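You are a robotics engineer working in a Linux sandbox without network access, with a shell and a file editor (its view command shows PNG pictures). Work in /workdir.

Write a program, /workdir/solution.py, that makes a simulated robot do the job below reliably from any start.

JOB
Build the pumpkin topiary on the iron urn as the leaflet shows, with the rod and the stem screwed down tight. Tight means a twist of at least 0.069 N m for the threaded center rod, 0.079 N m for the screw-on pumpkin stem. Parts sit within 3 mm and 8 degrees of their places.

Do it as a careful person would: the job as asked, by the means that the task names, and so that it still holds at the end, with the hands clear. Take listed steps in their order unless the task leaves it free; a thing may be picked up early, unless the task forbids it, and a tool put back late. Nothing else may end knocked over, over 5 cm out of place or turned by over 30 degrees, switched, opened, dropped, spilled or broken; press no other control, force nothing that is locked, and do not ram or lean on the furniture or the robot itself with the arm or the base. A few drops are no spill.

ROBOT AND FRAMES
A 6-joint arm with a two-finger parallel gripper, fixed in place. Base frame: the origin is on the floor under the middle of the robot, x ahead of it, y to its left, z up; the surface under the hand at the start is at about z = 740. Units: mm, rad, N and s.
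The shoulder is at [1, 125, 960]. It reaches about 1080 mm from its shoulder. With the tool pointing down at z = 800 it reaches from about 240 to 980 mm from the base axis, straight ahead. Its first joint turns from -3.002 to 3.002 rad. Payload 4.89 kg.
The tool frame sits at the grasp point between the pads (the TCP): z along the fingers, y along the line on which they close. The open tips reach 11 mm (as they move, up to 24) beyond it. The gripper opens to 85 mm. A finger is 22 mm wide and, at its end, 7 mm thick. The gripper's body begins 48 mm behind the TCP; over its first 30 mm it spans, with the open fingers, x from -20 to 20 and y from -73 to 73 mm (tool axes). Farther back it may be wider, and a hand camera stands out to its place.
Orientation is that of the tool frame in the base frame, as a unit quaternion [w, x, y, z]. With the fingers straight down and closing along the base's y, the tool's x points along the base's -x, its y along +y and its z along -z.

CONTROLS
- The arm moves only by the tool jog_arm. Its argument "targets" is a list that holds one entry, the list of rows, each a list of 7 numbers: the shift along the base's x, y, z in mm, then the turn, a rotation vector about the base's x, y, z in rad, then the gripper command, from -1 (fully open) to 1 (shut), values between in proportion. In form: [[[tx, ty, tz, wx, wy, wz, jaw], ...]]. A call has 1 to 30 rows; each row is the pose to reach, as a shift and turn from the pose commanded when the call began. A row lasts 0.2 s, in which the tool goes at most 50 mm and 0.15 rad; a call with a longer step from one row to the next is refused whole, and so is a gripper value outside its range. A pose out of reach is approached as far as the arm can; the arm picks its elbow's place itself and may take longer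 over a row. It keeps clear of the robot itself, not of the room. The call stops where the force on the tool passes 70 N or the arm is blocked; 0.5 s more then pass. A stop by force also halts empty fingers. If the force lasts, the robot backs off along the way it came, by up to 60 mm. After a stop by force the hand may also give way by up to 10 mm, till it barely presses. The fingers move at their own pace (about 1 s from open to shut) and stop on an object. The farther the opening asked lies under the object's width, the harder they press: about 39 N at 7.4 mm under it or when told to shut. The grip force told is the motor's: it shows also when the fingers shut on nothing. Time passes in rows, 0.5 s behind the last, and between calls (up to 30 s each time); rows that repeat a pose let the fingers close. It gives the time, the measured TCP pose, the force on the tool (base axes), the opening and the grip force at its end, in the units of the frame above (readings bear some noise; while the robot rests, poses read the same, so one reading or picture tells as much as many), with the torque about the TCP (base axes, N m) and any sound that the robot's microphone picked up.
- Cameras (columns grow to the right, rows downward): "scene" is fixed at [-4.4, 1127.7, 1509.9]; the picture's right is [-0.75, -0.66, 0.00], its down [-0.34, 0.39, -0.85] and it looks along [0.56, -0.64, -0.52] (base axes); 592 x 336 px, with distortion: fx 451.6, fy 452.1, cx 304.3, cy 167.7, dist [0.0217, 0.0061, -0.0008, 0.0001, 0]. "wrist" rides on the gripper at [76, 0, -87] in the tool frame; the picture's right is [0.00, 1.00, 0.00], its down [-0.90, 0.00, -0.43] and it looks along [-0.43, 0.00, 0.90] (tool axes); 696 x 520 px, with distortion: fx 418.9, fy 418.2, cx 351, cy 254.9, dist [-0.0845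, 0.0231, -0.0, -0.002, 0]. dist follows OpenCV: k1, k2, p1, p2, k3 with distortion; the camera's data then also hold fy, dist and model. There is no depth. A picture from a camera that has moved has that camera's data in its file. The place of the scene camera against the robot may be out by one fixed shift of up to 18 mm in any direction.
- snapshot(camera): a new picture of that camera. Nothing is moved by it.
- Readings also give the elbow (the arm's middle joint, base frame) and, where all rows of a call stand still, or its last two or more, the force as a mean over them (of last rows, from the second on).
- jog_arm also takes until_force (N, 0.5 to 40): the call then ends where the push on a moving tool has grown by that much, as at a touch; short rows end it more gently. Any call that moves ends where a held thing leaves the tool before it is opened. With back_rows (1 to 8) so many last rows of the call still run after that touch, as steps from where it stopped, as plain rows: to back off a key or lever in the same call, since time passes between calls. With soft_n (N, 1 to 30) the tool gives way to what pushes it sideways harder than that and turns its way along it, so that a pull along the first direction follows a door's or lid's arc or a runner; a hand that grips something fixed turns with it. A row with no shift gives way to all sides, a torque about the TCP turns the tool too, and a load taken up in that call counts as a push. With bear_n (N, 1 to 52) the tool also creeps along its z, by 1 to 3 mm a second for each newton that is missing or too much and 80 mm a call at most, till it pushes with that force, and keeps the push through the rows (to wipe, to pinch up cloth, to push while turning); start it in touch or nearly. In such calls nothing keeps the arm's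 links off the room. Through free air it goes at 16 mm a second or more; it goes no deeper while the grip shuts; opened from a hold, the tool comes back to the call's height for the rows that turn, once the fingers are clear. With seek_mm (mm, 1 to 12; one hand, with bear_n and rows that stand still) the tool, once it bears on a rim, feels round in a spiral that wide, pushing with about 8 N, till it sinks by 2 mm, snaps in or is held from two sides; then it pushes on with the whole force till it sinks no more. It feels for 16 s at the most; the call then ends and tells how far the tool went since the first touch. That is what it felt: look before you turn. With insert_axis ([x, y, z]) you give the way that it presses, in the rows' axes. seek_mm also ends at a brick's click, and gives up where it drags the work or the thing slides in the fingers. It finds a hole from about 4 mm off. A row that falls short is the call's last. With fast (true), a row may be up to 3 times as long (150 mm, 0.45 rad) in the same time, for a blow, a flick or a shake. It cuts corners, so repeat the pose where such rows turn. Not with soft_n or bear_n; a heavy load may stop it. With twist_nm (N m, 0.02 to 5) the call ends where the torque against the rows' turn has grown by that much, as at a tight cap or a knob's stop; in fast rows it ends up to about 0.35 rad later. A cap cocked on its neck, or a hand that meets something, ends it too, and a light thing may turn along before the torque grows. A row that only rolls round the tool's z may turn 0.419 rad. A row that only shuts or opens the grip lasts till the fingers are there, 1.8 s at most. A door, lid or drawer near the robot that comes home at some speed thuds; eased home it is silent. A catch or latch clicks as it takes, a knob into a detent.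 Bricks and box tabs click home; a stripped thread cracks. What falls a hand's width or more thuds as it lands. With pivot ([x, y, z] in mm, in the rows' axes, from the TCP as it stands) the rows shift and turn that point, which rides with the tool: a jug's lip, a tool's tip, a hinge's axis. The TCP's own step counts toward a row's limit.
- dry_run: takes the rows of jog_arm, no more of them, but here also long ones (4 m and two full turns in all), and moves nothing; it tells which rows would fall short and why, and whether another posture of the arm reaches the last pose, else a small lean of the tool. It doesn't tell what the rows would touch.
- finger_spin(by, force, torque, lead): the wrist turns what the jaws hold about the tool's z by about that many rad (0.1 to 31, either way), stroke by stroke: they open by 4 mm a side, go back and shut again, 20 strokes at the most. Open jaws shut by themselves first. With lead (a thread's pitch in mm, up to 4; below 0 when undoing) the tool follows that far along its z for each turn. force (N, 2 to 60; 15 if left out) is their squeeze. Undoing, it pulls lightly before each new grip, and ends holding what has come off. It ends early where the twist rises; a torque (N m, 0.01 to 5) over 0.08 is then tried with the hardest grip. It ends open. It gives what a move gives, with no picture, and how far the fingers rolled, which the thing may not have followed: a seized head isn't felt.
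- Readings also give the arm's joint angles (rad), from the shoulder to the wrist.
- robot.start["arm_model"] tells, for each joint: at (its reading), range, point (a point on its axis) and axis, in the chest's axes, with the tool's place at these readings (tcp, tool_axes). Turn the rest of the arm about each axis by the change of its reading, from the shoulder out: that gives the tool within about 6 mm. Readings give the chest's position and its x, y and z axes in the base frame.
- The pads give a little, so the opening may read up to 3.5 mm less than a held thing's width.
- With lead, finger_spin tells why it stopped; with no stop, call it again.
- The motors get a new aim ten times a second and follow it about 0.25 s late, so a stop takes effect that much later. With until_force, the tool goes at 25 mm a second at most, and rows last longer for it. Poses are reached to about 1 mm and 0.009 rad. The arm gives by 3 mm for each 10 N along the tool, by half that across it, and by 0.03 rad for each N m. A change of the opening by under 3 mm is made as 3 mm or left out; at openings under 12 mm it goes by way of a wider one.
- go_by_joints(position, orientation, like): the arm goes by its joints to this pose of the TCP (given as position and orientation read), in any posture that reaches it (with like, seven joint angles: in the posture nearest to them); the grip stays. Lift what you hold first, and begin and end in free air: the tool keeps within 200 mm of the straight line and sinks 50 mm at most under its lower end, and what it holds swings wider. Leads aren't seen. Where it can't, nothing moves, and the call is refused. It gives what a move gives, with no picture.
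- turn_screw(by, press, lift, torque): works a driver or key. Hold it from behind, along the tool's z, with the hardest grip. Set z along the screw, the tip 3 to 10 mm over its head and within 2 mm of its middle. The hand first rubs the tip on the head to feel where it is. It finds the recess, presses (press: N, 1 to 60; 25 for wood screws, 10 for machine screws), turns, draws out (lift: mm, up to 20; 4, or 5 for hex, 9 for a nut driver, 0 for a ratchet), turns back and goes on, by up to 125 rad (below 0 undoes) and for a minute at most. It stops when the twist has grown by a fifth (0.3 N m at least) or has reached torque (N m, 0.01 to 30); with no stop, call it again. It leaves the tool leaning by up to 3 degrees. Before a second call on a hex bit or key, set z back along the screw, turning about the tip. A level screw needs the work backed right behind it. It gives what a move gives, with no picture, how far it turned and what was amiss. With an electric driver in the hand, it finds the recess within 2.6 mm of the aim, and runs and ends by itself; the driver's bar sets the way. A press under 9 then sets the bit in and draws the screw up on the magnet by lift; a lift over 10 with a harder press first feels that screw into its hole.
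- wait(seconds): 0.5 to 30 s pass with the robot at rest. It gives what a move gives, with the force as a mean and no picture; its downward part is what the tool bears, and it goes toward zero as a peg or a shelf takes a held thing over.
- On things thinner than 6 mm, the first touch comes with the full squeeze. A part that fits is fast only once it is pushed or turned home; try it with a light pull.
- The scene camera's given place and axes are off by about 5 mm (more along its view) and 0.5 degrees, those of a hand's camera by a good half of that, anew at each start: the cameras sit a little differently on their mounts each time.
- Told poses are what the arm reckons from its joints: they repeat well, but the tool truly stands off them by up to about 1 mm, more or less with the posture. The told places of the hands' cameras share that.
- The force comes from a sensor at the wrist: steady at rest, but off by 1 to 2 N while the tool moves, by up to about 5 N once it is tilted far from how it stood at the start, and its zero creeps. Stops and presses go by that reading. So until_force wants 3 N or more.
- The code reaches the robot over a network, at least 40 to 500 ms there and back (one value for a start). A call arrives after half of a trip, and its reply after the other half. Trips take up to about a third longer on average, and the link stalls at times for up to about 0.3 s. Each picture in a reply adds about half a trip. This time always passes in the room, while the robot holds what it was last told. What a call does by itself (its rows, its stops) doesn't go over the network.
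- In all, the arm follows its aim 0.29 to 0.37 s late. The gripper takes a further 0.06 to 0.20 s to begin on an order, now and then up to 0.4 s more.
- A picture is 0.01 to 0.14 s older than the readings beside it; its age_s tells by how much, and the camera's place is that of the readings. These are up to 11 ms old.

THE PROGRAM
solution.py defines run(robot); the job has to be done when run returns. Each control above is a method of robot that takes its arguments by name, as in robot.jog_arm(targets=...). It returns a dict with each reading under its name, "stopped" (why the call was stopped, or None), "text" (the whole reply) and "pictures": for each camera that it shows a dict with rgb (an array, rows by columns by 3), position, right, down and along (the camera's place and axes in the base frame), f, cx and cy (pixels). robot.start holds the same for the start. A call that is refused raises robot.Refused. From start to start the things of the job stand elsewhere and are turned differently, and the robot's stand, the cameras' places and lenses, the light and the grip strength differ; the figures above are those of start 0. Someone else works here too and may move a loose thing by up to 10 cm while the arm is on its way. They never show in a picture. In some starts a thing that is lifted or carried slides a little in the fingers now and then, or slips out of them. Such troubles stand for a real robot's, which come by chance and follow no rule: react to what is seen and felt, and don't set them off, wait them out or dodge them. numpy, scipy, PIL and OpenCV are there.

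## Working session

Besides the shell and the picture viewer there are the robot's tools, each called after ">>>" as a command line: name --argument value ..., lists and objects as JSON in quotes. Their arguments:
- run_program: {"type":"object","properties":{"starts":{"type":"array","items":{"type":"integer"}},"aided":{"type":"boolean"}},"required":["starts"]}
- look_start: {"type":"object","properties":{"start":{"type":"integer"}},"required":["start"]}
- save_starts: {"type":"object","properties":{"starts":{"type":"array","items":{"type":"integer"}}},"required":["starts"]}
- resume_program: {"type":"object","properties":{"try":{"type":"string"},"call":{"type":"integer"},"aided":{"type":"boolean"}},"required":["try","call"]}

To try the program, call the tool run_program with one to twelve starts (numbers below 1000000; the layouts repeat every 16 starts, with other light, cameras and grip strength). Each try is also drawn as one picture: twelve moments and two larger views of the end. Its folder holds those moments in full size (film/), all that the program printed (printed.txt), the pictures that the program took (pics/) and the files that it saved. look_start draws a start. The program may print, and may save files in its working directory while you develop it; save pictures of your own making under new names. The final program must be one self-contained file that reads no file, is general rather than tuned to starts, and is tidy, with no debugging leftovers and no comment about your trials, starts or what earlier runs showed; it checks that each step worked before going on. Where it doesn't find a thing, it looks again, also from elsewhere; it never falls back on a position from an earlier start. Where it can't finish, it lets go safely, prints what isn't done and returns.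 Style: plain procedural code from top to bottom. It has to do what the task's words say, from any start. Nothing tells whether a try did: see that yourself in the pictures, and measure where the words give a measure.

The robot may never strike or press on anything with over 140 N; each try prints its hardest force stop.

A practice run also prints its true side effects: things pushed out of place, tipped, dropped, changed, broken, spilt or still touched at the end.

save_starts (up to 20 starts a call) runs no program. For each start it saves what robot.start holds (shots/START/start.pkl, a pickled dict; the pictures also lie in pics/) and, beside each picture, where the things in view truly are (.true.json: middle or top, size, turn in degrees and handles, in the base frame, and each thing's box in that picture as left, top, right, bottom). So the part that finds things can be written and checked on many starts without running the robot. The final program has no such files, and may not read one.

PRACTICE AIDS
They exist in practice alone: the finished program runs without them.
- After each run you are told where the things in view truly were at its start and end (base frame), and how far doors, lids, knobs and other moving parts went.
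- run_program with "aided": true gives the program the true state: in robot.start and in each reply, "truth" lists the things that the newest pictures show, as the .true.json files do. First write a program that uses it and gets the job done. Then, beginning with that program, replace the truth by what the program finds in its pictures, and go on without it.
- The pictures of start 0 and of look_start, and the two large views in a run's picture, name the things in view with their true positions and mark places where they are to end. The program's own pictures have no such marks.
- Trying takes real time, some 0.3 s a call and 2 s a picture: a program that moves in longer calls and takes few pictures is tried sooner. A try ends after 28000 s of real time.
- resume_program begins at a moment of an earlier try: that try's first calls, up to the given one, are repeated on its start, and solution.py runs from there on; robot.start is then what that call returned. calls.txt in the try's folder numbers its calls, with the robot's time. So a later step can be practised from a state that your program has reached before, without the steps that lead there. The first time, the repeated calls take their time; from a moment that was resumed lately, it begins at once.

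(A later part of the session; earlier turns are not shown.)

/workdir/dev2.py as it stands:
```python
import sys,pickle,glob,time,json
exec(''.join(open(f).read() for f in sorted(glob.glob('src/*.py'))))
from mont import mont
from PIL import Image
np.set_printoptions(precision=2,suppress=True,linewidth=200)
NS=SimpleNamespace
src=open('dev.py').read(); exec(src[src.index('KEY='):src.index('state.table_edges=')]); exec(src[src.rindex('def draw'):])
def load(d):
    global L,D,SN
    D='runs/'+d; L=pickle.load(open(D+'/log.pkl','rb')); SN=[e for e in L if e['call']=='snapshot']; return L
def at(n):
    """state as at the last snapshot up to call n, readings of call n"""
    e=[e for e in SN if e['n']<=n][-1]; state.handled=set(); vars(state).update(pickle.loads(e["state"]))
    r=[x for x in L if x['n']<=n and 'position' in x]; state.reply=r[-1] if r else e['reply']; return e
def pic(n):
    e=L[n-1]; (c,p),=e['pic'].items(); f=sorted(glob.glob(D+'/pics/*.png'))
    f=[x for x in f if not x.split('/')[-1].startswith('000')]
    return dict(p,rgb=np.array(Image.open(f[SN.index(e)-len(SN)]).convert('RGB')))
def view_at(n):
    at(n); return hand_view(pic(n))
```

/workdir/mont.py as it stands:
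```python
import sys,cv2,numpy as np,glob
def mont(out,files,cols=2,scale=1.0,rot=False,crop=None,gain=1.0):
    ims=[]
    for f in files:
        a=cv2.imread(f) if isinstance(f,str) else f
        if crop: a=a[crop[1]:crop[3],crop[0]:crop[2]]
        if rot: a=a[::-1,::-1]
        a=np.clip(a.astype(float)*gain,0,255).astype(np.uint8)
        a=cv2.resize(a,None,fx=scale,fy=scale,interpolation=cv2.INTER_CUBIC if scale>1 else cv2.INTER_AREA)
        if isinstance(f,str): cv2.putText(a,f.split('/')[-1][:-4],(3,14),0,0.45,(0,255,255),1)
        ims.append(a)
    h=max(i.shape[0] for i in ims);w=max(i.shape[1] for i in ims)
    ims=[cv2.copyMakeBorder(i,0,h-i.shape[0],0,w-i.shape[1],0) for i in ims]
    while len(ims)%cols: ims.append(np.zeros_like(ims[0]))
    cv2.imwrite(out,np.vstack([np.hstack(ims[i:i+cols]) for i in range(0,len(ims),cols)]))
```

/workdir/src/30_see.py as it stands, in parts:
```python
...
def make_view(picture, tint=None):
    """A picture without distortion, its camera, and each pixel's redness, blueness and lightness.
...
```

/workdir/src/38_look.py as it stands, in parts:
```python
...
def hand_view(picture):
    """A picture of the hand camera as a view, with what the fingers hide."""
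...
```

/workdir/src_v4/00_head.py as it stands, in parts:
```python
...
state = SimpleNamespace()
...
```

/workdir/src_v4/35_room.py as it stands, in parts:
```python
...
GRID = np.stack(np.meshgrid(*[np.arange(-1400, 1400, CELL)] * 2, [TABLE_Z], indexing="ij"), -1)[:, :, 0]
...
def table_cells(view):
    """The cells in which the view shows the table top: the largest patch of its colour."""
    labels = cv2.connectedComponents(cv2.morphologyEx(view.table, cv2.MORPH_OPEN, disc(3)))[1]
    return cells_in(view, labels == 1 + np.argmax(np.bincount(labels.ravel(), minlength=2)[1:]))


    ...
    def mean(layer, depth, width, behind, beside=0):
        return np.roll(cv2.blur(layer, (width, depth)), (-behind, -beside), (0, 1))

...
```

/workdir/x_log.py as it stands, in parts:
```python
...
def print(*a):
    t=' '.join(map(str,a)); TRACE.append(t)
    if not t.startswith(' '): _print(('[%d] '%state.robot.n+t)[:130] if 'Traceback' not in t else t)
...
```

View /workdir/m1086.png

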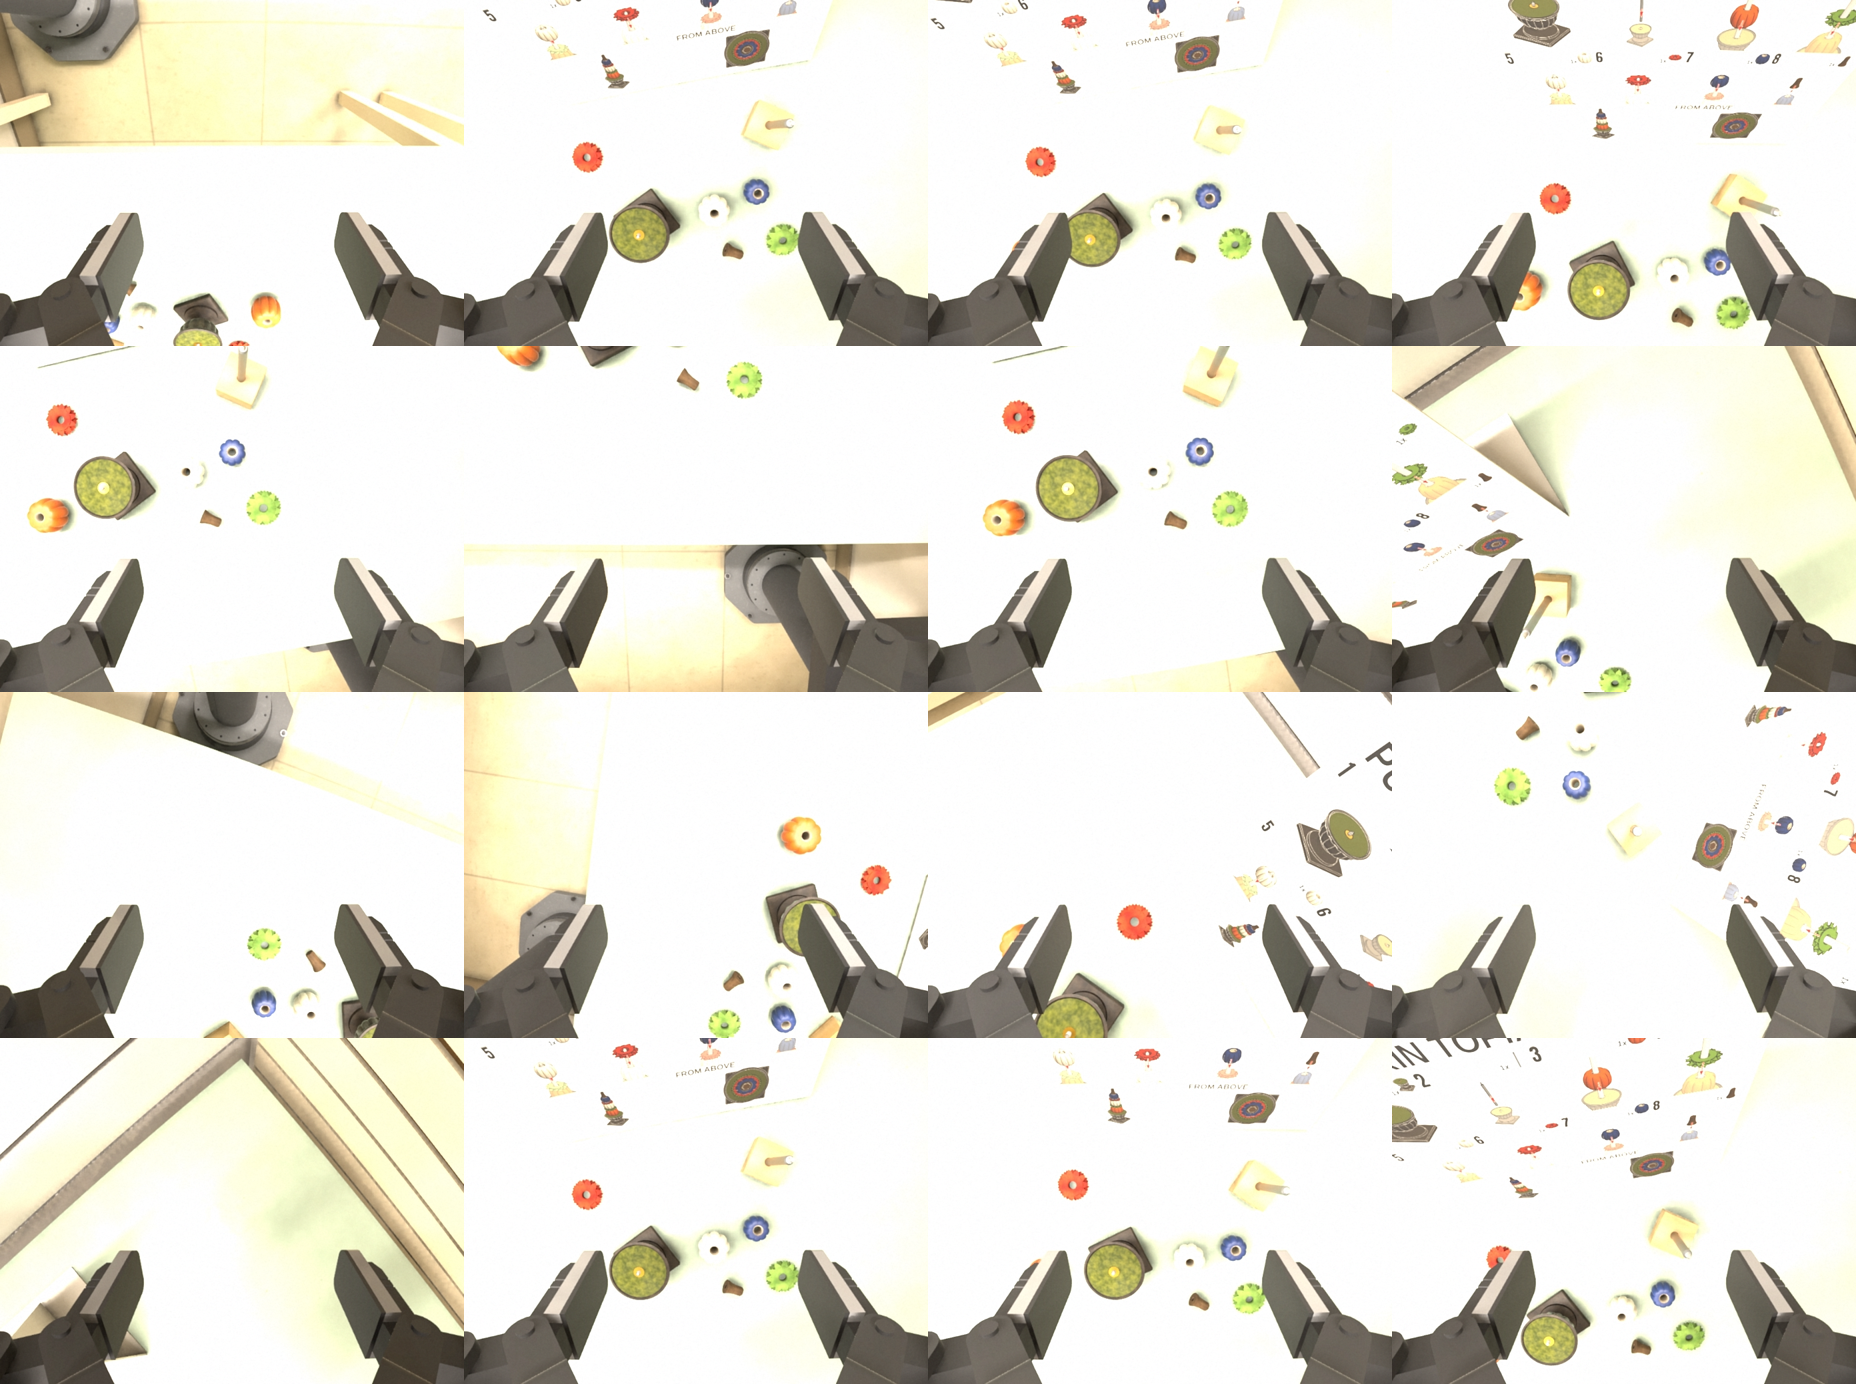

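```bash
cd /workdir && cat > t_1086.py <<'E'
exec(open('dev2.py').read())
load('052_start1086')
import matplotlib
E
cat > t_1086.py <<'E'
exec(open('dev2.py').read())
load('052_start1086')
ims=[]
for e in SN[:14]:
    at(e['n'])
    hull=ConvexHull(GRID[state.table_map][:,:2]) if state.table_map.any() else None
    print(e['n'],e['stack'][-2],'tint',state.tint,'cells',state.table_map.sum(), None if hull is None else GRID[state.table_map][:,:2].min(0), None if hull is None else GRID[state.table_map][:,:2].max(0), list(state.things))
    ims.append(np.dstack([state.table_map.astype(np.uint8)*255]*3)[::-1,::-1])
at(SN[0]['n']); v=make_view(pic(SN[0]['n'])); print(v.tint)
mont('tm.png',[ims[i] for i in (1,2,3,6,7,9,12,13)],4,0.6)
E
python3 t_1086.py
```

```text
Traceback (most recent call last):
  File "/workdir/t_1086.py", line 6, in <module>
    hull=ConvexHull(GRID[state.table_map][:,:2]) if state.table_map.any() else None
                                                    ^^^^^^^^^^^^^^^
AttributeError: 'types.SimpleNamespace' object has no attribute 'table_map'
```

View /workdir/tm.png

```text
The path /workdir/tm.png does not exist. Please provide a valid path.
```

View /workdir/runs/052_start1086/pics/001_scene.png

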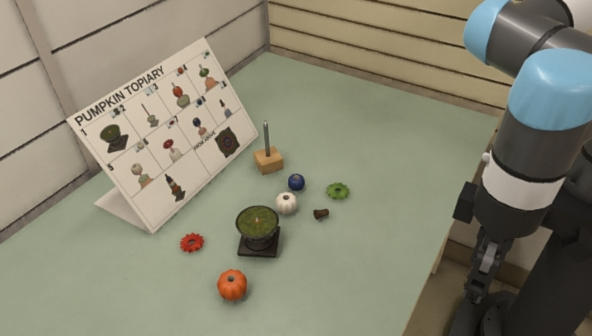

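```bash
cd /workdir && cat x_log.py; cat > t_1086.py <<'E'
exec(open('dev2.py').read())
load(sys.argv[1])
ims=[]; tm=np.zeros(GRID.shape[:2],bool)
for e in SN[:14]:
    at(e['n'])
    v=hand_view(pic(e['n'])) if 'wrist' in e['pic'] else make_view(pic(e['n']))
    c=table_cells(v); 
    print(e['n'],e['stack'][-2],'tint',np.round(v.tint,3),'cells',c.sum(), list(state.things))
    im=np.dstack([tm*120,c*255,tm*120]).astype(np.uint8); tm|=c
    ims.append(cv2.resize(im[::-1,::-1][:330,100:460],None,fx=1,fy=1))
mont('tm.png',[ims[i] for i in (0,1,2,3,6,7,9,10,11,12)],5,1)
E
python3 t_1086.py 052_start1086
```

```text
# ================= development only
import pickle, traceback
LOG=[]
TRACE=[]
_print=print
def print(*a):
    t=' '.join(map(str,a)); TRACE.append(t)
    if not t.startswith(' '): _print(('[%d] '%state.robot.n+t)[:130] if 'Traceback' not in t else t)
KEY={'urn':'cast','holder':'holder','rod':'threaded','orange':'orange','green':'green','white':'white','red':'red leaf','blue':'blue','stem':'stem'}
np.set_printoptions(precision=2,suppress=True,linewidth=200)
class Spy:
    def __init__(s,r): s.r=r; s.start=r.start; s.Refused=r.Refused; s.n=0; s.truth=None
    def __getattr__(s,name):
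        f=getattr(s.r,name)
        def g(**k):
            r=f(**k); s.n+=1; s.truth=r.get('truth')
            e={a:b for a,b in r.items() if a not in('pictures','text')}; e['call']=name; e['n']=s.n; e['opts']={a:b for a,b in k.items() if a!='targets'}
            if name=='snapshot':
                e['pic']={c:{a:b for a,b in p.items() if a!='rgb'} for c,p in r['pictures'].items()}
                e['state']=pickle.dumps({a:b for a,b in vars(state).items() if a not in('robot','table_map','paper_map','reply')})
                e['reply']={a:b for a,b in state.reply.items() if a not in('pictures','text','truth')}
                e['stack']=[x.name for x in traceback.extract_stack()[-5:-1]]
            elif r.get('stopped'): print('      [%d] t%.0f'%(s.n,r['t']),r['stopped'].replace('the force on the tool changed by as much as was asked','TOUCH').split(';')[0][:110],r['position'],'F',r['contact_force'],'T',r['ft_torque'][2])
            if r.get('sound') or 'sound' in r.get('text',''): print('      [%d] SOUND'%s.n,[l for l in r['text'].split('\n') if 'sound' in l])
            LOG.append(e); return r
        return g
def tru(name):
    for t in state.robot.truth or []:
        if KEY[name] in t['name']: return t
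def vs(name,pose):
    t=tru(name)
    return '' if not t or pose is None else 'err %s tilt %s'%(middle_of(name,pose)-t['centre'],t['tilt'])
def wrap(fname,post):
    f=globals()[fname]
    def g(*a,**k):
        try: r=f(*a,**k)
        except Exception as e:
            print('  [%d] %s raised %r'%(state.robot.n,fname,e)); raise
        print('  [%d] t%.0f %s'%(state.robot.n,state.reply['t'],fname),str(post(r,*a)).replace('np.float64','').replace('array','')); return r
    globals()[fname]=g
def hd(R): return 'None' if R is None else 'h%.0f t%.0f'%(np.degrees(heading_of(np.cross(R[:,1],-UP))),np.degrees(np.arctan2(R[2,0],-R[2,2])))
wrap('survey',lambda r:{n:p.foot.round().tolist() for n,p in state.things.items()}|{'leaflet':state.leaflet})
wrap('search',lambda r,names,near:(names,near))
wrap('calibrate',lambda r:(state.mount,state.things['urn'].foot,vs('urn',state.things['urn'])))
wrap('take',lambda r,n,R:(n,r,hd(R),state.reply['opening'],state.held and (state.held.foot,state.held.axis)))
wrap('check_hold',lambda r,v:(round(r,1),state.held.foot-state.held.taken.foot,state.held.axis,vs(state.held.name,held_pose())))
wrap('find_urn',lambda r,v:(round(r,1),state.things['urn'].foot,vs('urn',state.things['urn'])))
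wrap('sight_again',lambda r,n:(n,r and (middle_of(n,r),r.axis,getattr(r,'match',None),vs(n,r))))
wrap('pull_clear',lambda r,n:n)
wrap('put_down',lambda r:hd(tool_pose()[1]))
wrap('carry_over',lambda r,n:(n,hd(r)))
wrap('choose_stroke',lambda r,n,p:np.degrees(r))
wrap('creep',lambda r,n,ax,room,rest:(round(state.turned,2),rest,r))
wrap('mount',lambda r,n:(n,getattr(state,'turned',0),'=========='))
_rel=release
def release():
    if state.held and 'urn' in state.things: print('     foot over seat',held_pose().foot-seat_of(state.held.name))
    _rel()
_run=run
def run(robot):
    try: _run(Spy(robot))
    except Exception: print(traceback.format_exc())
    finally: pickle.dump(LOG,open('log.pkl','wb')); open('trace.txt','w').write('\n'.join(TRACE)+'\n')
wrap('sight_fallen_rod',lambda r,v:(len(v),r and (middle_of('rod',r),r.axis,np.float64(getattr(r,'match',0)),vs('rod',r))))
1 survey tint [-0.04 -0.17] cells 25946 []
4 measure_leaflet tint [-0.03 -0.17] cells 257 []
6 measure_leaflet tint [-0.03 -0.17] cells 219 []
8 measure_leaflet tint [-0.03 -0.17] cells 97 []
10 measure_leaflet tint [-0.03 -0.17] cells 423 []
12 measure_leaflet tint [-0.03 -0.17] cells 906 []
14 search tint [-0.03 -0.17] cells 253 []
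16 search tint [-0.03 -0.17] cells 2797 []
19 search tint [-0.03 -0.17] cells 347 ['blue']
21 search tint [-0.03 -0.17] cells 1247 ['blue']
23 search tint [-0.03 -0.17] cells 53 ['blue']
25 search tint [-0.03 -0.17] cells 106 ['blue']
28 search tint [-0.03 -0.17] cells 3379 ['blue']
34 survey tint [-0.04 -0.17] cells 25973 ['blue']
```

View /workdir/tm.png

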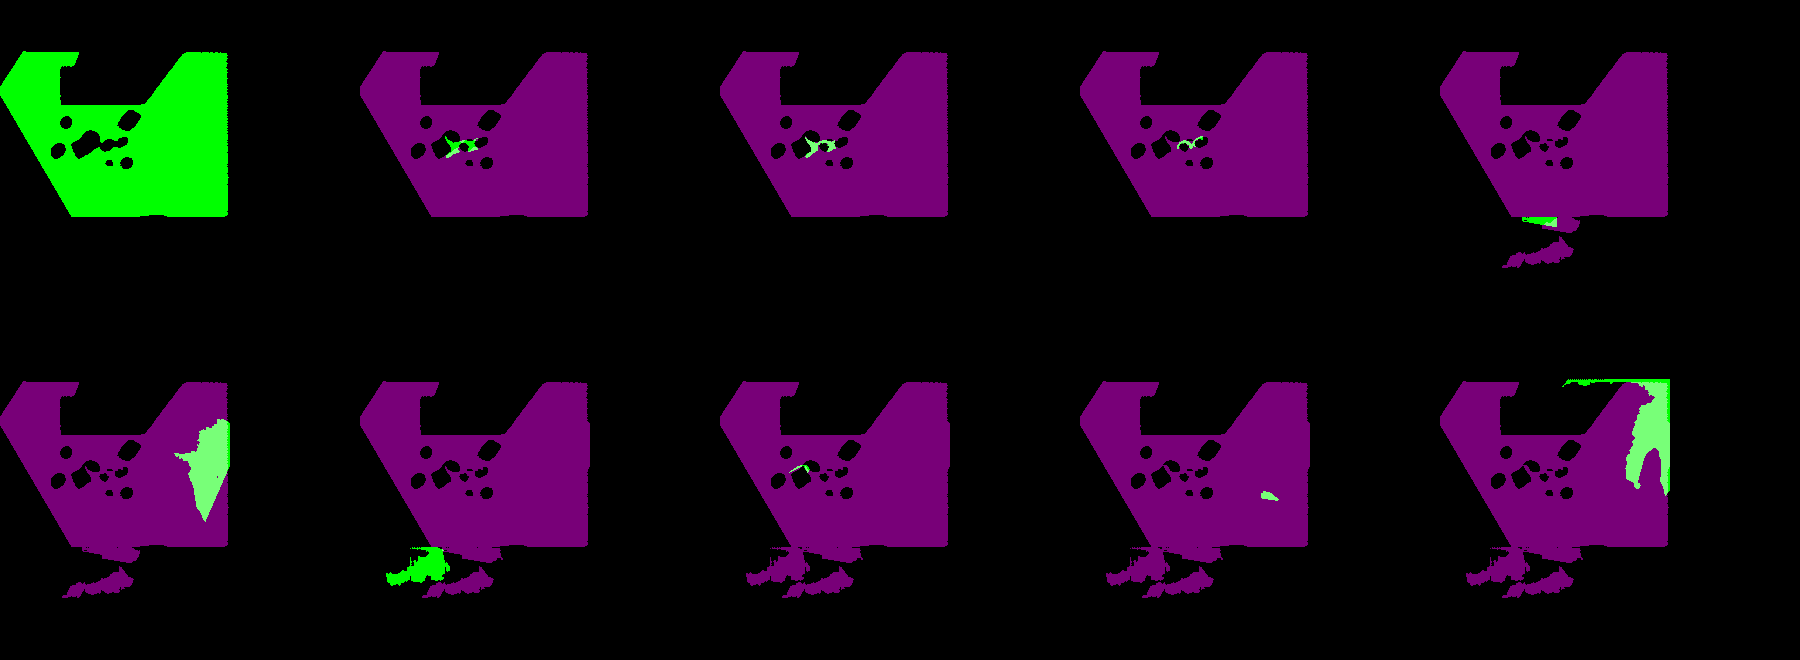

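```bash
cd /workdir && cat t_scan.py | head -30; ls shots | wc -l; cat > t_scan2.py <<'E'
import glob,pickle,numpy as np,cv2
from PIL import Image
rows=[]
for d in sorted(glob.glob('shots/*')):
    try: s=pickle.load(open(d+'/start.pkl','rb'))
    except Exception as e: continue
    w=s['pictures']['wrist']['rgb']; sc=s['pictures']['scene']['rgb']
    fing=np.median(w[440:500,20:80].reshape(-1,3),0)
    rows.append((int(d.split('/')[1]),fing[1],np.percentile(w[...,1],85),(w[...,1]>250).mean(),np.percentile(sc[...,1],70),(sc[...,1]>250).mean()))
R=np.array(rows); np.set_printoptions(precision=2,suppress=True,linewidth=200)
print(len(R)); print(np.percentile(R[:,1:],[0,5,25,50,75,95,99,100],axis=0))
print(R[np.argsort(-R[:,1])[:12]]); print(R[np.argsort(-R[:,3])[:8]]); print(R[np.argsort(-R[:,4])[:6]])
E
python3 t_scan2.py
```

```text
exec(open('dev2.py').read())
from multiprocessing import Pool
def job(n):
    s=pickle.load(open('shots/%d/start.pkl'%n,'rb')); state.handled=set(); state.leaflet=None
    w=make_view(s['pictures']['wrist']); sc=make_view(s['pictures']['scene']); rgb=s['pictures']['wrist']['rgb'].astype(np.float32)
    m=cv2.erode(w.table,disc(5))>0; g=rgb[...,1]
    noise=np.std((g-cv2.GaussianBlur(g,(0,0),2))[m])/np.median(g[m]) if m.any() else 0
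    gr=np.hypot(*np.gradient(cv2.GaussianBlur(g,(0,0),0.6))); gb=np.hypot(*np.gradient(cv2.GaussianBlur(g,(0,0),3)))
    sharp=np.percentile(gr,99.7)/np.percentile(gb,99.7)
    mid,b,score=find_leaflet([sc]); T=[t for f in glob.glob('shots/%d/pics/*scene.true.json'%n) for t in (lambda j:j if isinstance(j,list) else j.get('things',j))(json.load(open(f)))]
    t=[t for t in T if 'leaflet' in t['name']]
    err=np.linalg.norm((np.array(t[0]['centre'])-mid-96.5*b)[:2]) if t else -1
    return n,np.median(g[m]) if m.any() else 0,*w.tint,noise,sharp,m.mean(),score,err,*sc.tint
with Pool(2) as P: A=np.array(P.map(job,range(1000,1160)))
np.save('scan.npy',A)
for k,lab in enumerate(['bright','red','blue','noise','sharp','table','leafscore','leaferr','scred','scblue'],1):
    o=np.argsort(A[:,k]); f=lambda I:' '.join('%d:%.3g'%(A[i,0],A[i,k]) for i in I)
    print('%-9s'%lab,f(o[:4]),'| med %.3g |'%np.median(A[:,k]),f(o[-4:]))
236
236
[[ 15.   134.     0.   123.     0.  ]
 [ 18.   143.75   0.   141.75   0.  ]
 [ 22.   162.     0.   154.     0.  ]
 [ 26.   174.5    0.   162.     0.  ]
 [ 28.25 189.     0.   177.     0.  ]
 [ 34.   210.25   0.   193.25   0.  ]
 [ 40.3  226.9    0.   201.     0.  ]
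 [ 73.   255.     0.71 230.     0.04]]
[[1086.     73.    255.      0.71  159.      0.  ]
 [1007.     52.    178.      0.    175.      0.  ]
 [1067.     41.    183.      0.    189.      0.  ]
 [1072.     39.    210.      0.    186.      0.  ]
 [1091.     38.    223.      0.    197.      0.  ]
 [  27.     37.    196.      0.    180.      0.  ]
 [  16.     36.    223.      0.    183.      0.  ]
 [1006.     35.    200.      0.    168.      0.  ]
 [  26.     35.    211.      0.    156.      0.  ]
 [1119.     34.    230.      0.01  194.      0.  ]
 [  48.     34.    221.      0.    178.      0.  ]
 [  35.     34.    175.      0.    172.      0.  ]]
[[1086.     73.    255.      0.71  159.      0.  ]
 [1119.     34.    230.      0.01  194.      0.  ]
 [1134.     31.    229.      0.    193.      0.  ]
 [1091.     38.    223.      0.    197.      0.  ]
 [  48.     34.    221.      0.    178.      0.  ]
 [  20.     31.    213.      0.    173.      0.  ]
 [1101.     33.    206.      0.    192.      0.  ]
 [1072.     39.    210.      0.    186.      0.  ]]
[[   7.     24.    189.      0.    230.      0.04]
 [   5.     32.    217.      0.    210.      0.  ]
 [1000.     26.    186.      0.    201.      0.  ]
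 [1003.     24.    177.      0.    201.      0.  ]
 [1139.     20.    182.      0.    199.      0.  ]
 [  45.     33.    216.      0.    197.      0.  ]]
```

```bash
cd /workdir && cat src/39_rod.py src/50_handle.py
```

```text
# ---------------------------------------------------------------- finding the rod after a fall

def bars(view):
    """Pairs of straight edges that may be the rod's, longest first, with the rays to the ends of their middle line."""
    edges = cv2.createLineSegmentDetector().detect(np.clip(170 + 110 * view.light, 0, 255).astype(np.uint8))[0]
    edges = np.zeros((0, 2, 2)) if edges is None else edges.reshape(-1, 2, 2)
    long = np.linalg.norm(edges[:, 1] - edges[:, 0], axis=1) > 15
    edges = edges[long & (sample(view.hidden.view(np.uint8), edges.mean(1)) < 0.5)]
    along = unit(edges[:, 1] - edges[:, 0])
    found = []
    for i, j in np.argwhere(np.triu(along @ along.T < -0.98)):
        way = unit(along[i] - along[j])
        ends = np.array([max(edges[i, 0] @ way, edges[j, 1] @ way), min(edges[i, 1] @ way, edges[j, 0] @ way)])
        sides = [edges[k, 0] + np.outer((ends - edges[k, 0] @ way) / (along[k] @ way), along[k]) for k in (i, j)]
        rays, width = to_rays(view, np.mean(sides, 0)), np.linalg.norm(sides[0] - sides[1], axis=1).mean()
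        depth = 2 * SIZE["rod"][0] * view.focus / max(width, 1.0)
        middle = view.place + depth * rays.sum(0) / (rays.sum(0) @ view.axes[:, 2])
        if ends[1] - ends[0] > 12 and -90 < middle[2] - TABLE_Z < 240:
            found.append(SimpleNamespace(length=ends[1] - ends[0], place=view.place, rays=rays, middle=middle))
    return sorted(found, key=lambda bar: -bar.length)


def bar_profile(views, points, axis, outer, inner):
    """For each point of a line, whether the views show an edge on both sides, between these radii: from -0.5 to 0.5."""
    profile = np.zeros(len(points))
    for view in views:
        across = unit(np.cross(axis, points - view.place))
        pixels = to_pixels(view, points + np.multiply.outer([[-outer, outer], [-inner, inner]], across))
        beside, within = np.stack([sample(layer, pixels, np.nan) for layer in (view.light, view.red, view.blue)], -1)
        edged = ramp(np.linalg.norm((beside - within) * [1, 2, 2], axis=-1), 0.04, 0.17).min(0)
        profile += np.nan_to_num(edged - 0.5) * (sample(view.hidden.view(np.uint8), pixels).max((0, 1)) < 0.5)
    return profile / len(views)


def rods_between(views, one, other):
    """The rod's poses, either way round, if these bars of two views both show it; each with its match."""
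    normals = [unit(np.cross(*bar.rays)) for bar in (one, other)]
    way, ray = np.cross(*normals), one.rays.mean(0)
    if np.linalg.norm(way) < 0.12:
        return []
    way, point = unit(way), one.place + ray * ((other.place - one.place) @ normals[1]) / (ray @ normals[1])
    if np.linalg.norm(point - one.middle) > 90:
        return []
    poses = []
    for axis in (way, -way):
        points = point + np.arange(-180, 181)[:, None] * axis
        shaft = np.correlate(bar_profile(views, points, axis, 8, 4.5), np.repeat([-1, 1, -1, 0], [20, 128, 20, 12]))
        stud = np.correlate(bar_profile(views, points, axis, 6, 0), np.repeat([-1, 0, 2, 0, -1], [17, 133, 10, 3, 17]))
        pose = pose_at(points[20 + np.argmax(shaft + stud)], axis)
        pose.match = (shaft + stud).max() / 111
        poses.append(pose)
    return poses


def settled(pose):
    """The rod's pose brought to rest on the table, if it is about that low: its shine blurs its height."""
    radius, length = SIZE["rod"]
    middle, axis = middle_of("rod", pose), pose.axis if abs(pose.axis[2]) > 0.13 else unit(pose.axis * [1, 1, 0])
    gap = middle[2] - abs(axis[2]) * length / 2 - radius - TABLE_Z
    return pose_at(middle - axis * length / 2 - gap * UP, axis) if gap < 12 else pose


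def fit_standing_rod(views, guess):
    """The pose near this guess of a rod that stands, or None; the guess may be well out along the rod."""
    guesses = [pose_at(guess.foot + shift * guess.axis, guess.axis) for shift in range(-24, 33, 8)]
    poses = [fit(views, "rod", pose, 5 * np.eye(3), 0.05 * np.eye(3), 5) for pose in guesses]
    return max((pose for pose in poses if pose.match > 0.55), key=lambda pose: pose.match, default=None)


def sight_fallen_rod(views):
    """The rod's pose, however it lies, leans or stands, as views from several sides show it; or None."""
    def is_likely(pose):
        middle = middle_of("rod", pose)
        return pose.match > 0.35 and pose.axis[2] > -STEEP and -10 < middle[2] - TABLE_Z < 160 and is_free_table(middle)

    longest = [bars(view)[:12] for view in views]
    pairs = [pair for some, more in combinations(longest, 2) for pair in product(some, more)]
    poses = [pose for pair in pairs for pose in rods_between(views, *pair) if is_likely(pose)]
    if not poses:
        return None
    best = max(poses, key=lambda pose: pose.match)
    alike = [pose for pose in poses if pose.match > best.match - 0.1 and pose.axis @ best.axis > 0.97]
    pose = pose_at(np.mean([pose.foot for pose in alike], 0), unit(np.sum([pose.axis for pose in alike], 0)))
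    return settled(pose) if pose.axis[2] < STEEP else fit_standing_rod(views, pose)


def views_round(point):
    """Views of a point from three sides."""
    views, first = [], heading_of(point - state.arm.base) + state.random.uniform(0.5, 1.5)
    for heading in first + np.radians([0, 120, 240]):
        pose = viewpoint(point, 340, heading, 0.0)
        if pose is not None:
            travel(*pose)
            views.append(look())
            note_things(views[-1])
    return views


def search_fallen_rod(near):
    """Looks for the rod in rings round this place, and measures it once more where it seems to be."""
    for spot in near + 40 * UP + [np.zeros(3), *(160 * CIRCLE[::8]), *(310 * CIRCLE[::4])]:
        pose = is_free_table(spot + 60 * UP) and sight_fallen_rod(views_round(spot))
        if pose:
            views = views_round(middle_of("rod", pose))
            pose = sight_fallen_rod(views) or (pose.axis[2] > STEEP and fit_standing_rod(views, pose))
        if pose:
            note("rod", pose)
            return
    raise Setback("not found: " + NAME["rod"])


# ---------------------------------------------------------------- gripping and carrying

# For each part: its width between the pads, how far from its foot it is held, and the least,
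# best and greatest tilt of the hand when it goes onto the urn. The pumpkins and collars need
# a tilt, so that the rod passes the hand's body and camera.
GRIP = {
    "rod": (12.0, 104.0, (-50, 0, 56)), "stem": (16.5, 26.5, (-52, 50, 57)),
    "orange": (58.0, 22.0, (49, 50, 58)), "green": (58.0, 4.5, (34, 41, 58)), "white": (50.0, 19.0, (34, 41, 58)),
    "red": (52.0, 4.5, (34, 41, 58)), "blue": (42.0, 16.0, (34, 41, 58)),
}
GRIP_TILTS = np.radians([-42, -35, -28, -20, -10, 0, 10, 20, 28, 35, 41, 46, 50, 57])
JAW_ROOM = 22.0  # how much wider than a part the jaws are as they go round it
LIFT = 60.0
HOVER = 12.0  # how far a part's foot stays over the tip that it is to go onto


def grip_at(point, width, R):
    """Where the TCP goes to hold this point near the ends of the pads, clear of the table."""
    tip = tip_reach(width)
    p = point - R[..., 2] * (tip - 13)
    lowest = p[..., 2] + R[..., 2, 2] * tip - np.abs(R[..., 2, 0]) * PAD_HALF_WIDTH
    return p + np.maximum(TABLE_Z + 1.8 - lowest, 0)[..., None] * UP


def grip_place(name, pose, R):
    width, along = GRIP[name][:2]
    return grip_at(pose.foot + along * pose.axis, width, R)


def in_tool(pose, p, R):
    return pose_at((pose.foot - p) @ R, pose.axis @ R)


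def upright_tilt(axis):
    """The hand's tilt at which a part with this axis in the tool frame stands upright."""
    return np.arctan2(axis[..., 0], -axis[..., 2])


def stand_up(in_hand, R):
    """The tool rotation(s) next to R in which the held part stands upright."""
    return turn_matrix(np.cross(R @ in_hand.axis, UP)) @ R


def mounting_places(name, in_hand, R):
    """The TCP's places with the part on its seat, over the tip, and higher still."""
    tip = state.things["urn"].foot + UP * (SIZE["urn"][1] if name == "rod" else SEAT_HEIGHT["rod"] + SIZE["rod"][1])
    over = tip + HOVER * UP - R @ in_hand.foot
    return seat_of(name) - R @ in_hand.foot, over, over + 20 * UP


def free_turns(free):
    """For each heading, how far the hand can turn clockwise through free ones."""
    steps = np.cumprod([np.roll(free, k) for k in range(len(free))], 0).sum(0)
    return (steps - 1) * HEADINGS[1]


def choose_mounting(name, in_hand):
    """The best tool rotation for putting the part on the urn when it is held this way, or None."""
    least, _, greatest = np.radians(GRIP[name][2])
    tilt = upright_tilt(in_hand.axis)
    if not least - 0.06 < tilt < greatest + 0.06:
        return None
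    R = stand_up(in_hand, lean(HEADINGS, tilt))
    below = [part for part in ("urn", *PARTS) if part != "rod" or name in ("rod", "stem")]
    gap, cost = rate_poses(mounting_places(name, in_hand, R), R, hand_balls(GRIP[name][0] + 10),
                           [part for part in below if part in ("urn", name, *state.mounted)])
    free = gap > 5
    if name not in STACK:
        cost = cost - 10 * np.minimum(free_turns(free), FIRST_TURN)
    return R[np.argmax(np.where(free, np.minimum(gap, 25) - cost, -np.inf))] if free.any() else None


def jaw_headings(pose):
    """The hand's headings in which the jaws close square to the part's axis."""
    headings = heading_of(pose.axis) + HEADINGS
    return headings[np.abs(np.cross(level(headings), pose.axis)[:, 2]) < 0.045]


def choose_grip(name, pose, to_mount):
    """The best tool rotation for taking the part, or None; to_mount asks that it can be mounted so."""
    heading, tilt = (a.ravel() for a in np.meshgrid(jaw_headings(pose), GRIP_TILTS))
    R = lean(heading, tilt)
    least, best, greatest = np.radians(GRIP[name][2])
    upright = upright_tilt(pose.axis @ R)
    usable = (least < upright) & (upright < greatest) | (not to_mount)
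    if name in COLLARS or (name == "rod" and pose.axis[2] < STEEP):  # these don't show well from low down
        usable &= tilt >= 0
    R, tilt, upright = R[usable], tilt[usable], upright[usable]
    if not len(R):
        return None
    p = grip_place(name, pose, R)
    gap, cost = rate_poses([p, p + LIFT * UP], R, hand_balls(min(GRIP[name][0] + JAW_ROOM, FULL_OPENING)), [name])
    if to_mount:
        dislike = np.minimum(np.abs(upright - best), 0.5)
    else:
        dislike = 0.3 * np.abs(tilt) + 3 * (name != "rod") * np.maximum(np.abs(upright) - 0.9, 0)
    score = np.where(gap > 5, np.minimum(gap, 25) - cost - 30 * dislike, -np.inf)
    while np.isfinite(score.max()):
        i = np.argmax(score)
        if not to_mount or choose_mounting(name, in_tool(pose, p[i], R[i])) is not None:
            return R[i]
        score[np.abs(upright - upright[i]) < 0.01] = -np.inf
    return None


def can_take_in_turn(name, pose, to_mount):
    """Whether the part can be taken from this pose once the parts before it are mounted."""
    things, mounted = state.things, state.mounted
    state.mounted = list(PARTS[:PARTS.index(name)])
    state.things = things | {part: pose_at(seat_of(part)) for part in state.mounted}
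    R = choose_grip(name, pose, to_mount)
    state.things, state.mounted = things, mounted
    return R is not None


def rise(height):
    """Goes straight up, as far as the arm reaches."""
    p, R = tool_pose()
    while height > 5 and inverse(p + height * UP, R)[1] < -0.05:
        height -= 10
    return line(p + height * UP)


def holds_something():
    return state.held is not None and state.reply["opening"] > 3


def in_grip(name):
    return abs(state.reply["opening"] - GRIP[name][0]) < 5


def check_grip(name):
    if not in_grip(name):
        raise Setback(f"the {NAME[name]} is not between the pads")


def locate(name, near=None):
    """The part's pose; if that isn't known, looks for it."""
    if name not in state.things:
        if near is None:
            near = hints_in(scene_view()).get(name, on_table(tool_pose()[0]))
        if name == "rod" and name in state.handled:
            search_fallen_rod(near)
        else:
            search([name], near)
    return state.things[name]


def sight_again(name):
    """The part's pose in a new picture; if it has gone, looks for it and gives None."""
    known = state.things[name]
    view = look()
    note_things(view)
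    pose = sight(view, name)
    if pose is None:
        del state.things[name]
        locate(name, on_table(middle_of(name, known)))
        return None
    if name in COLLARS and is_upright(pose):
        reverse = name in state.handled and is_overturned(view, name, pose)
    else:
        reverse = name in STACK and pose.axis @ known.axis < -0.5  # its ends look alike
    note(name, turned_over(name, pose) if reverse else pose)
    return state.things[name]


def note_held(name, pose):
    """Notes that the jaws have shut on the part, which centres it between them."""
    taken = in_tool(pose, *tool_pose())
    taken = pose_at(taken.foot * [1, 0, 1], unit(taken.axis * [1, 0, 1]))
    state.held = SimpleNamespace(name=name, foot=taken.foot, axis=taken.axis, taken=taken, setbacks=0)
    state.handled.add(name)
    del state.things[name]


def take(name, R):
    """Grips the part with this tool rotation and lifts it; False if it wasn't where it had been seen."""
    planned = state.things[name]
    set_jaws(GRIP[name][0] + JAW_ROOM)
    travel(grip_place(name, planned, R) + LIFT * UP, R)
    pose = sight_again(name)
    if pose is None or np.linalg.norm(pose.foot - planned.foot) > 6 or pose.axis @ planned.axis < 0.98:
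        return False
    R = turn_matrix(UP * np.cross(planned.axis, pose.axis)[2]) @ R
    p = grip_place(name, pose, R)
    line(p + (LIFT - 8) * UP, R)
    if line(p, R, step=5, until_force=6):
        del state.things[name]
        raise Setback(f"the hand met something on its way down to the {NAME[name]}")
    set_jaws(0)
    check_grip(name)
    note_held(name, pose)
    if rise(LIFT):
        raise Setback(f"the {NAME[name]} did not come up")
    return True


def check_hold(view):
    """Measures how the part sits in the fingers now, and tells how far its foot has shifted.

    It is likeliest to sit as it was taken; it may have slid, and the long rod may have swivelled.
    """
    held = state.held
    check_grip(held.name)
    p, R = tool_pose()
    shifts, turns = np.diag([3.0, 0.7, 3.0]) @ R.T, np.diag([0.015, 0.04, 0.015]) @ R.T
    taken, along = held_pose(held.taken), GRIP[held.name][1]
    angles = 0.03 * np.arange(-5, 6) if held.name == "rod" else np.zeros(1)
    guesses = [pose_at(taken.foot + along * (taken.axis - axis), axis)
               for axis in turn_matrix(np.outer(angles, R[:, 1])) @ taken.axis]
    poses = [fit([view], held.name, guess, 0.3 * shifts, 0.3 * turns, 2) for guess in guesses]
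    poses += [fit([view], held.name, taken, shifts, turns, reach) for reach in (5, 14)]
    odds = np.concatenate([0.03 - 0.2 * np.abs(angles), [0, 0]])
    pose = poses[np.argmax(odds + [pose.merit for pose in poses])]
    if pose.match < 0.55:
        raise Setback(f"the {NAME[held.name]} sits askew in the fingers")
    now = in_tool(pose, p, R)
    shift = np.linalg.norm(now.foot - held.foot)
    held.foot, held.axis = now.foot, now.axis
    return shift


def free_spots(name, near):
    """Places on the table with room round them, nearest first."""
    spots = GRID[::9, ::9].reshape(-1, 3)
    edges = state.table_edges
    radius = np.linalg.norm(spots[:, :2] - state.arm.base[:2], axis=1)
    room = np.minimum(-(spots[:, :2] @ edges[:, :2].T + edges[:, 2]).max(1) - 30, leaflet_gap(spots) - 30)
    for other in state.things:
        for x, y, post_radius, _ in posts(other):
            room = np.minimum(room, np.hypot(spots[:, 0] - x, spots[:, 1] - y) - post_radius)
    spots = spots[(room > max(SIZE[name][0], SIZE[name][1] / 2) + 45) & (radius > 380) & (radius < 800)]
    return spots[np.argsort(np.linalg.norm(spots - near, axis=1))]


def release():
    set_jaws(state.reply["opening"] + 16)
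    state.held = None


def put_down():
    """Sets the held part on open table: the rod on its side, the others as upright as the hand can tilt."""
    held, name = state.held, state.held.name
    hand, part = hand_balls(state.reply["opening"] + 16), part_balls(name, held.foot, held.axis)
    wanted = upright_tilt(held.axis)
    if name == "rod":
        wanted -= np.copysign(np.pi / 2, wanted)
    tilts = np.linspace(np.clip(wanted, -1.0, 1.0), 0, 30)
    part_low, hand_low = ((balls[:, :3] @ lean(0, tilts)[:, 2].T - balls[:, 3:]).min(0)
                          for balls in (part, hand[hand[:, 2] < -30]))
    first = np.argmax(hand_low > part_low + 9)
    R = lean(HEADINGS[::3], tilts[first])
    middles = R @ middle_of(name, held)
    spots = free_spots(name, on_table(tool_pose()[0]))
    for choosy, spot in [(True, spot) for spot in spots[:40]] + [(False, spot) for spot in spots]:
        poses = [lying_pose(name, spot, heading, *LYING[name][0]) if name == "rod" else pose_at(spot)
                 for heading in heading_of(R @ held.axis)]
        p = spot - middles * [1, 1, 0] - part_low[first] * UP
        gap, cost = rate_poses([p, p + LIFT * UP], R, hand, [name])
        options = [i for i in np.argsort(cost - np.minimum(gap, 25)) if gap[i] > 8][:8 if name == "rod" else 1]
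        best = next((i for i in options if not choosy or can_take_in_turn(name, poses[i], True)), None)
        if best is not None:
            break
    else:
        raise Setback(f"no room to put the {NAME[name]} down")
    travel(p[best] + LIFT * UP, R[best])
    if not line(p[best] + 14 * UP, R[best], step=5, until_force=5):
        line(p[best] - 8 * UP, R[best], step=1.5, until_force=3.5)
    release()
    if name != "rod":  # which may roll
        note(name, poses[best])
    rise(LIFT)


def make_room(name):
    """Moves the nearest of the parts round this one that can be taken; False if there is none."""
    middle = middle_of(name, state.things[name])
    gaps = {other: np.linalg.norm(middle_of(other, pose) - middle) - max(SIZE[name][0], SIZE[name][1] / 2)
            for other, pose in state.things.items() if other in PARTS[1:] and other not in (name, *state.mounted)}
    for other in sorted(gaps, key=gaps.get):
        R = choose_grip(other, state.things[other], False) if gaps[other] < 70 else None
        if R is not None:
            if take(other, R):
                put_down()
            return True
    return False


def pull_clear(name):
    """Takes a part that lies against something wherever the fingers find room, and sets it down in the open."""
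    above = viewpoint(middle_of(name, state.things[name]), 280, *state.random.uniform([0, 0.1], [2 * np.pi, 0.5]))
    if above is None:
        raise Setback(f"the {NAME[name]} is out of reach")
    set_jaws(FULL_OPENING)
    travel(*above)
    pose = sight_again(name)
    if pose is None:
        return
    middle, away = middle_of(name, pose), room_round(name, pose)[1]
    if name == "rod":
        width, headings, offsets = GRIP[name][0], jaw_headings(pose), np.arange(-56, 46, 20)
    else:
        width, headings, offsets = max(2 * SIZE[name][0], SIZE[name][1]), HEADINGS, [0]
    heading, tilt, offset = (a.ravel() for a in np.meshgrid(headings, GRIP_TILTS, offsets))
    R = lean(heading, tilt)
    p = grip_at(middle + offset[:, None] * pose.axis, width, R)
    gap, cost = rate_poses([p, p + LIFT * UP], R, hand_balls(width + 18), [name])
    score = np.minimum(gap, 15) - 0.3 * cost - 6 * np.abs(tilt) - 0.08 * np.abs(offset)
    best = np.argmax(score + state.random.normal(0, 1, len(R)))  # so that a second try differs from the first
    if gap[best] < -3 and make_room(name):
        return
    if gap[best] < -8:
        raise Setback(f"the {NAME[name]} is out of reach")
    p, R = p[best], R[best]
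    set_jaws(width + 18)
    travel(p + LIFT * UP, R)
    line(p, R, step=3, until_force=4)
    if tool_pose()[0][2] > p[2] + 18 or set_jaws(0) < 5:
        raise Setback(f"the fingers did not get round the {NAME[name]}")
    note_held(name, pose if name == "rod" or is_upright(pose) else pose_at(on_table(middle)))
    line(tool_pose()[0] + 14 * away + 8 * UP, step=3, until_force=5)
    if rise(LIFT):
        raise Setback(f"the {NAME[name]} did not come up")
    put_down()


def shift_part(name):
    """Takes the part in any grip and sets it down in a handier place."""
    pose = state.things[name]
    on_its_head = name == "stem" and pose.axis[2] < -STEEP
    R = None if on_its_head or may_lean(name, pose) else choose_grip(name, pose, False)
    if R is None:
        pull_clear(name)
    elif take(name, R):
        put_down()


def fetch(name):
    """Takes the part in a grip in which it can be mounted, from another place if need be."""
    for count in range(9):
        pose = locate(name)
        R = None if count == 6 or may_lean(name, pose) else choose_grip(name, pose, True)
        if R is None:
            shift_part(name)
        elif take(name, R):
            return
    raise Setback(f"the {NAME[name]} could not be taken")
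```

```bash
cd /workdir && rm -rf src_v5 && cp -r src src_v5 && nproc && time python3 t_exp2.py '[0,245,270,330]' 'runs/043_start10[0-3]'; python3 - <<'E'
exec(open('dev2.py').read())
for d in ['043_start99','052_start1086','052_start1140','052_start1020']:
    load(d); e0=[e for e in SN if 'wrist' in e['pic']][0]; a=pic(e0['n'])['rgb']; print(d,np.percentile(a[...,1],60),(a>247).mean((0,1)), np.median(a[440:500,20:80].reshape(-1,3),0))
E
```

```text
2
0 
245 leaf 0(3)/4; sea orange 2(3)/3; sea red 5(6)/6; sea white 2(3)/3; sig white 4(5)/5
270 hold orange 3(3)/4; hold white 3(3)/4; leaf 0(0)/4; sea blue 3(4)/4; sea green 4(5)/5; sea orange 2(3)/3; sea red 2(6)/6; sea rod 1(3)/3; sea urn 6(8)/8; sea white 1(3)/3; sig white 3(5)/5
330 hold orange 1(1)/4; hold white 1(1)/4; leaf 0(0)/4; on orange 1(4)/4; sea blue 1(4)/4; sea green 1(5)/5; sea orange 0(3)/3; sea red 0(6)/6; sea rod 1(3)/3; sea stem 1(9)/9; sea urn 1(8)/8; sea white 0(3)/3; sig blue 3(5)/5; sig green 3(5)/5; sig orange 0(6)/6; sig red 1(4)/4; sig stem 3(5)/5; sig white 0(5)/5
043_start99 233.0 [0.24 0.27 0.03] [66. 61. 55.]
052_start1086 255.0 [0.81 0.81 0.68] [94. 88. 80.]
052_start1140 146.0 [0. 0. 0.] [39. 36. 32.]
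052_start1020 207.0 [0.01 0.   0.  ] [52. 49. 46.]
real	0m44.855s
user	1m26.364s
sys	0m0.701s
```

```bash
cd /workdir && cat > t_w1.py <<'E'
exec(open('dev2.py').read())
lv=[]
for d in sorted(glob.glob('runs/0[2-5]*_start*')):
    try:
        load(d[5:]); e0=[e for e in SN if 'wrist' in e['pic']][0]; a=pic(e0['n'])['rgb']; lv.append((int(d.split('start')[1]),np.percentile(a[...,1],60)))
    except Exception as e: pass
lv=sorted(set(lv),key=lambda t:-t[1]); seen=set(); out=[]
for s,l in lv:
    if s not in seen: seen.add(s); out.append((s,l))
print(len(out),out[:14],out[len(out)//2],out[-3:])
load('043_start100'); e0=[e for e in SN if 'wrist' in e['pic']][0]; g=350/np.percentile(pic(e0['n'])['rgb'][...,1],60)
ims=[np.clip(pic(e['n'])['rgb']*g,0,255).astype(np.uint8)[...,::-1] for e in SN if e['stack'][-2] in('sight_again','carry_over')]
print(len(ims)); mont('w1.png',ims[:16],4,0.66)
E
python3 t_w1.py
```

```text
109 [(1086, np.float64(255.0)), (99, np.float64(233.0)), (1020, np.float64(207.0)), (87, np.float64(198.0)), (93, np.float64(197.0)), (56, np.float64(196.0)), (101, np.float64(194.0)), (48, np.float64(194.0)), (88, np.float64(191.0)), (58, np.float64(191.0)), (79, np.float64(190.0)), (19, np.float64(189.0)), (16, np.float64(188.0)), (4, np.float64(188.0))] (2, np.float64(159.0)) [(71, np.float64(131.0)), (46, np.float64(129.0)), (15, np.float64(120.0))]
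14
```

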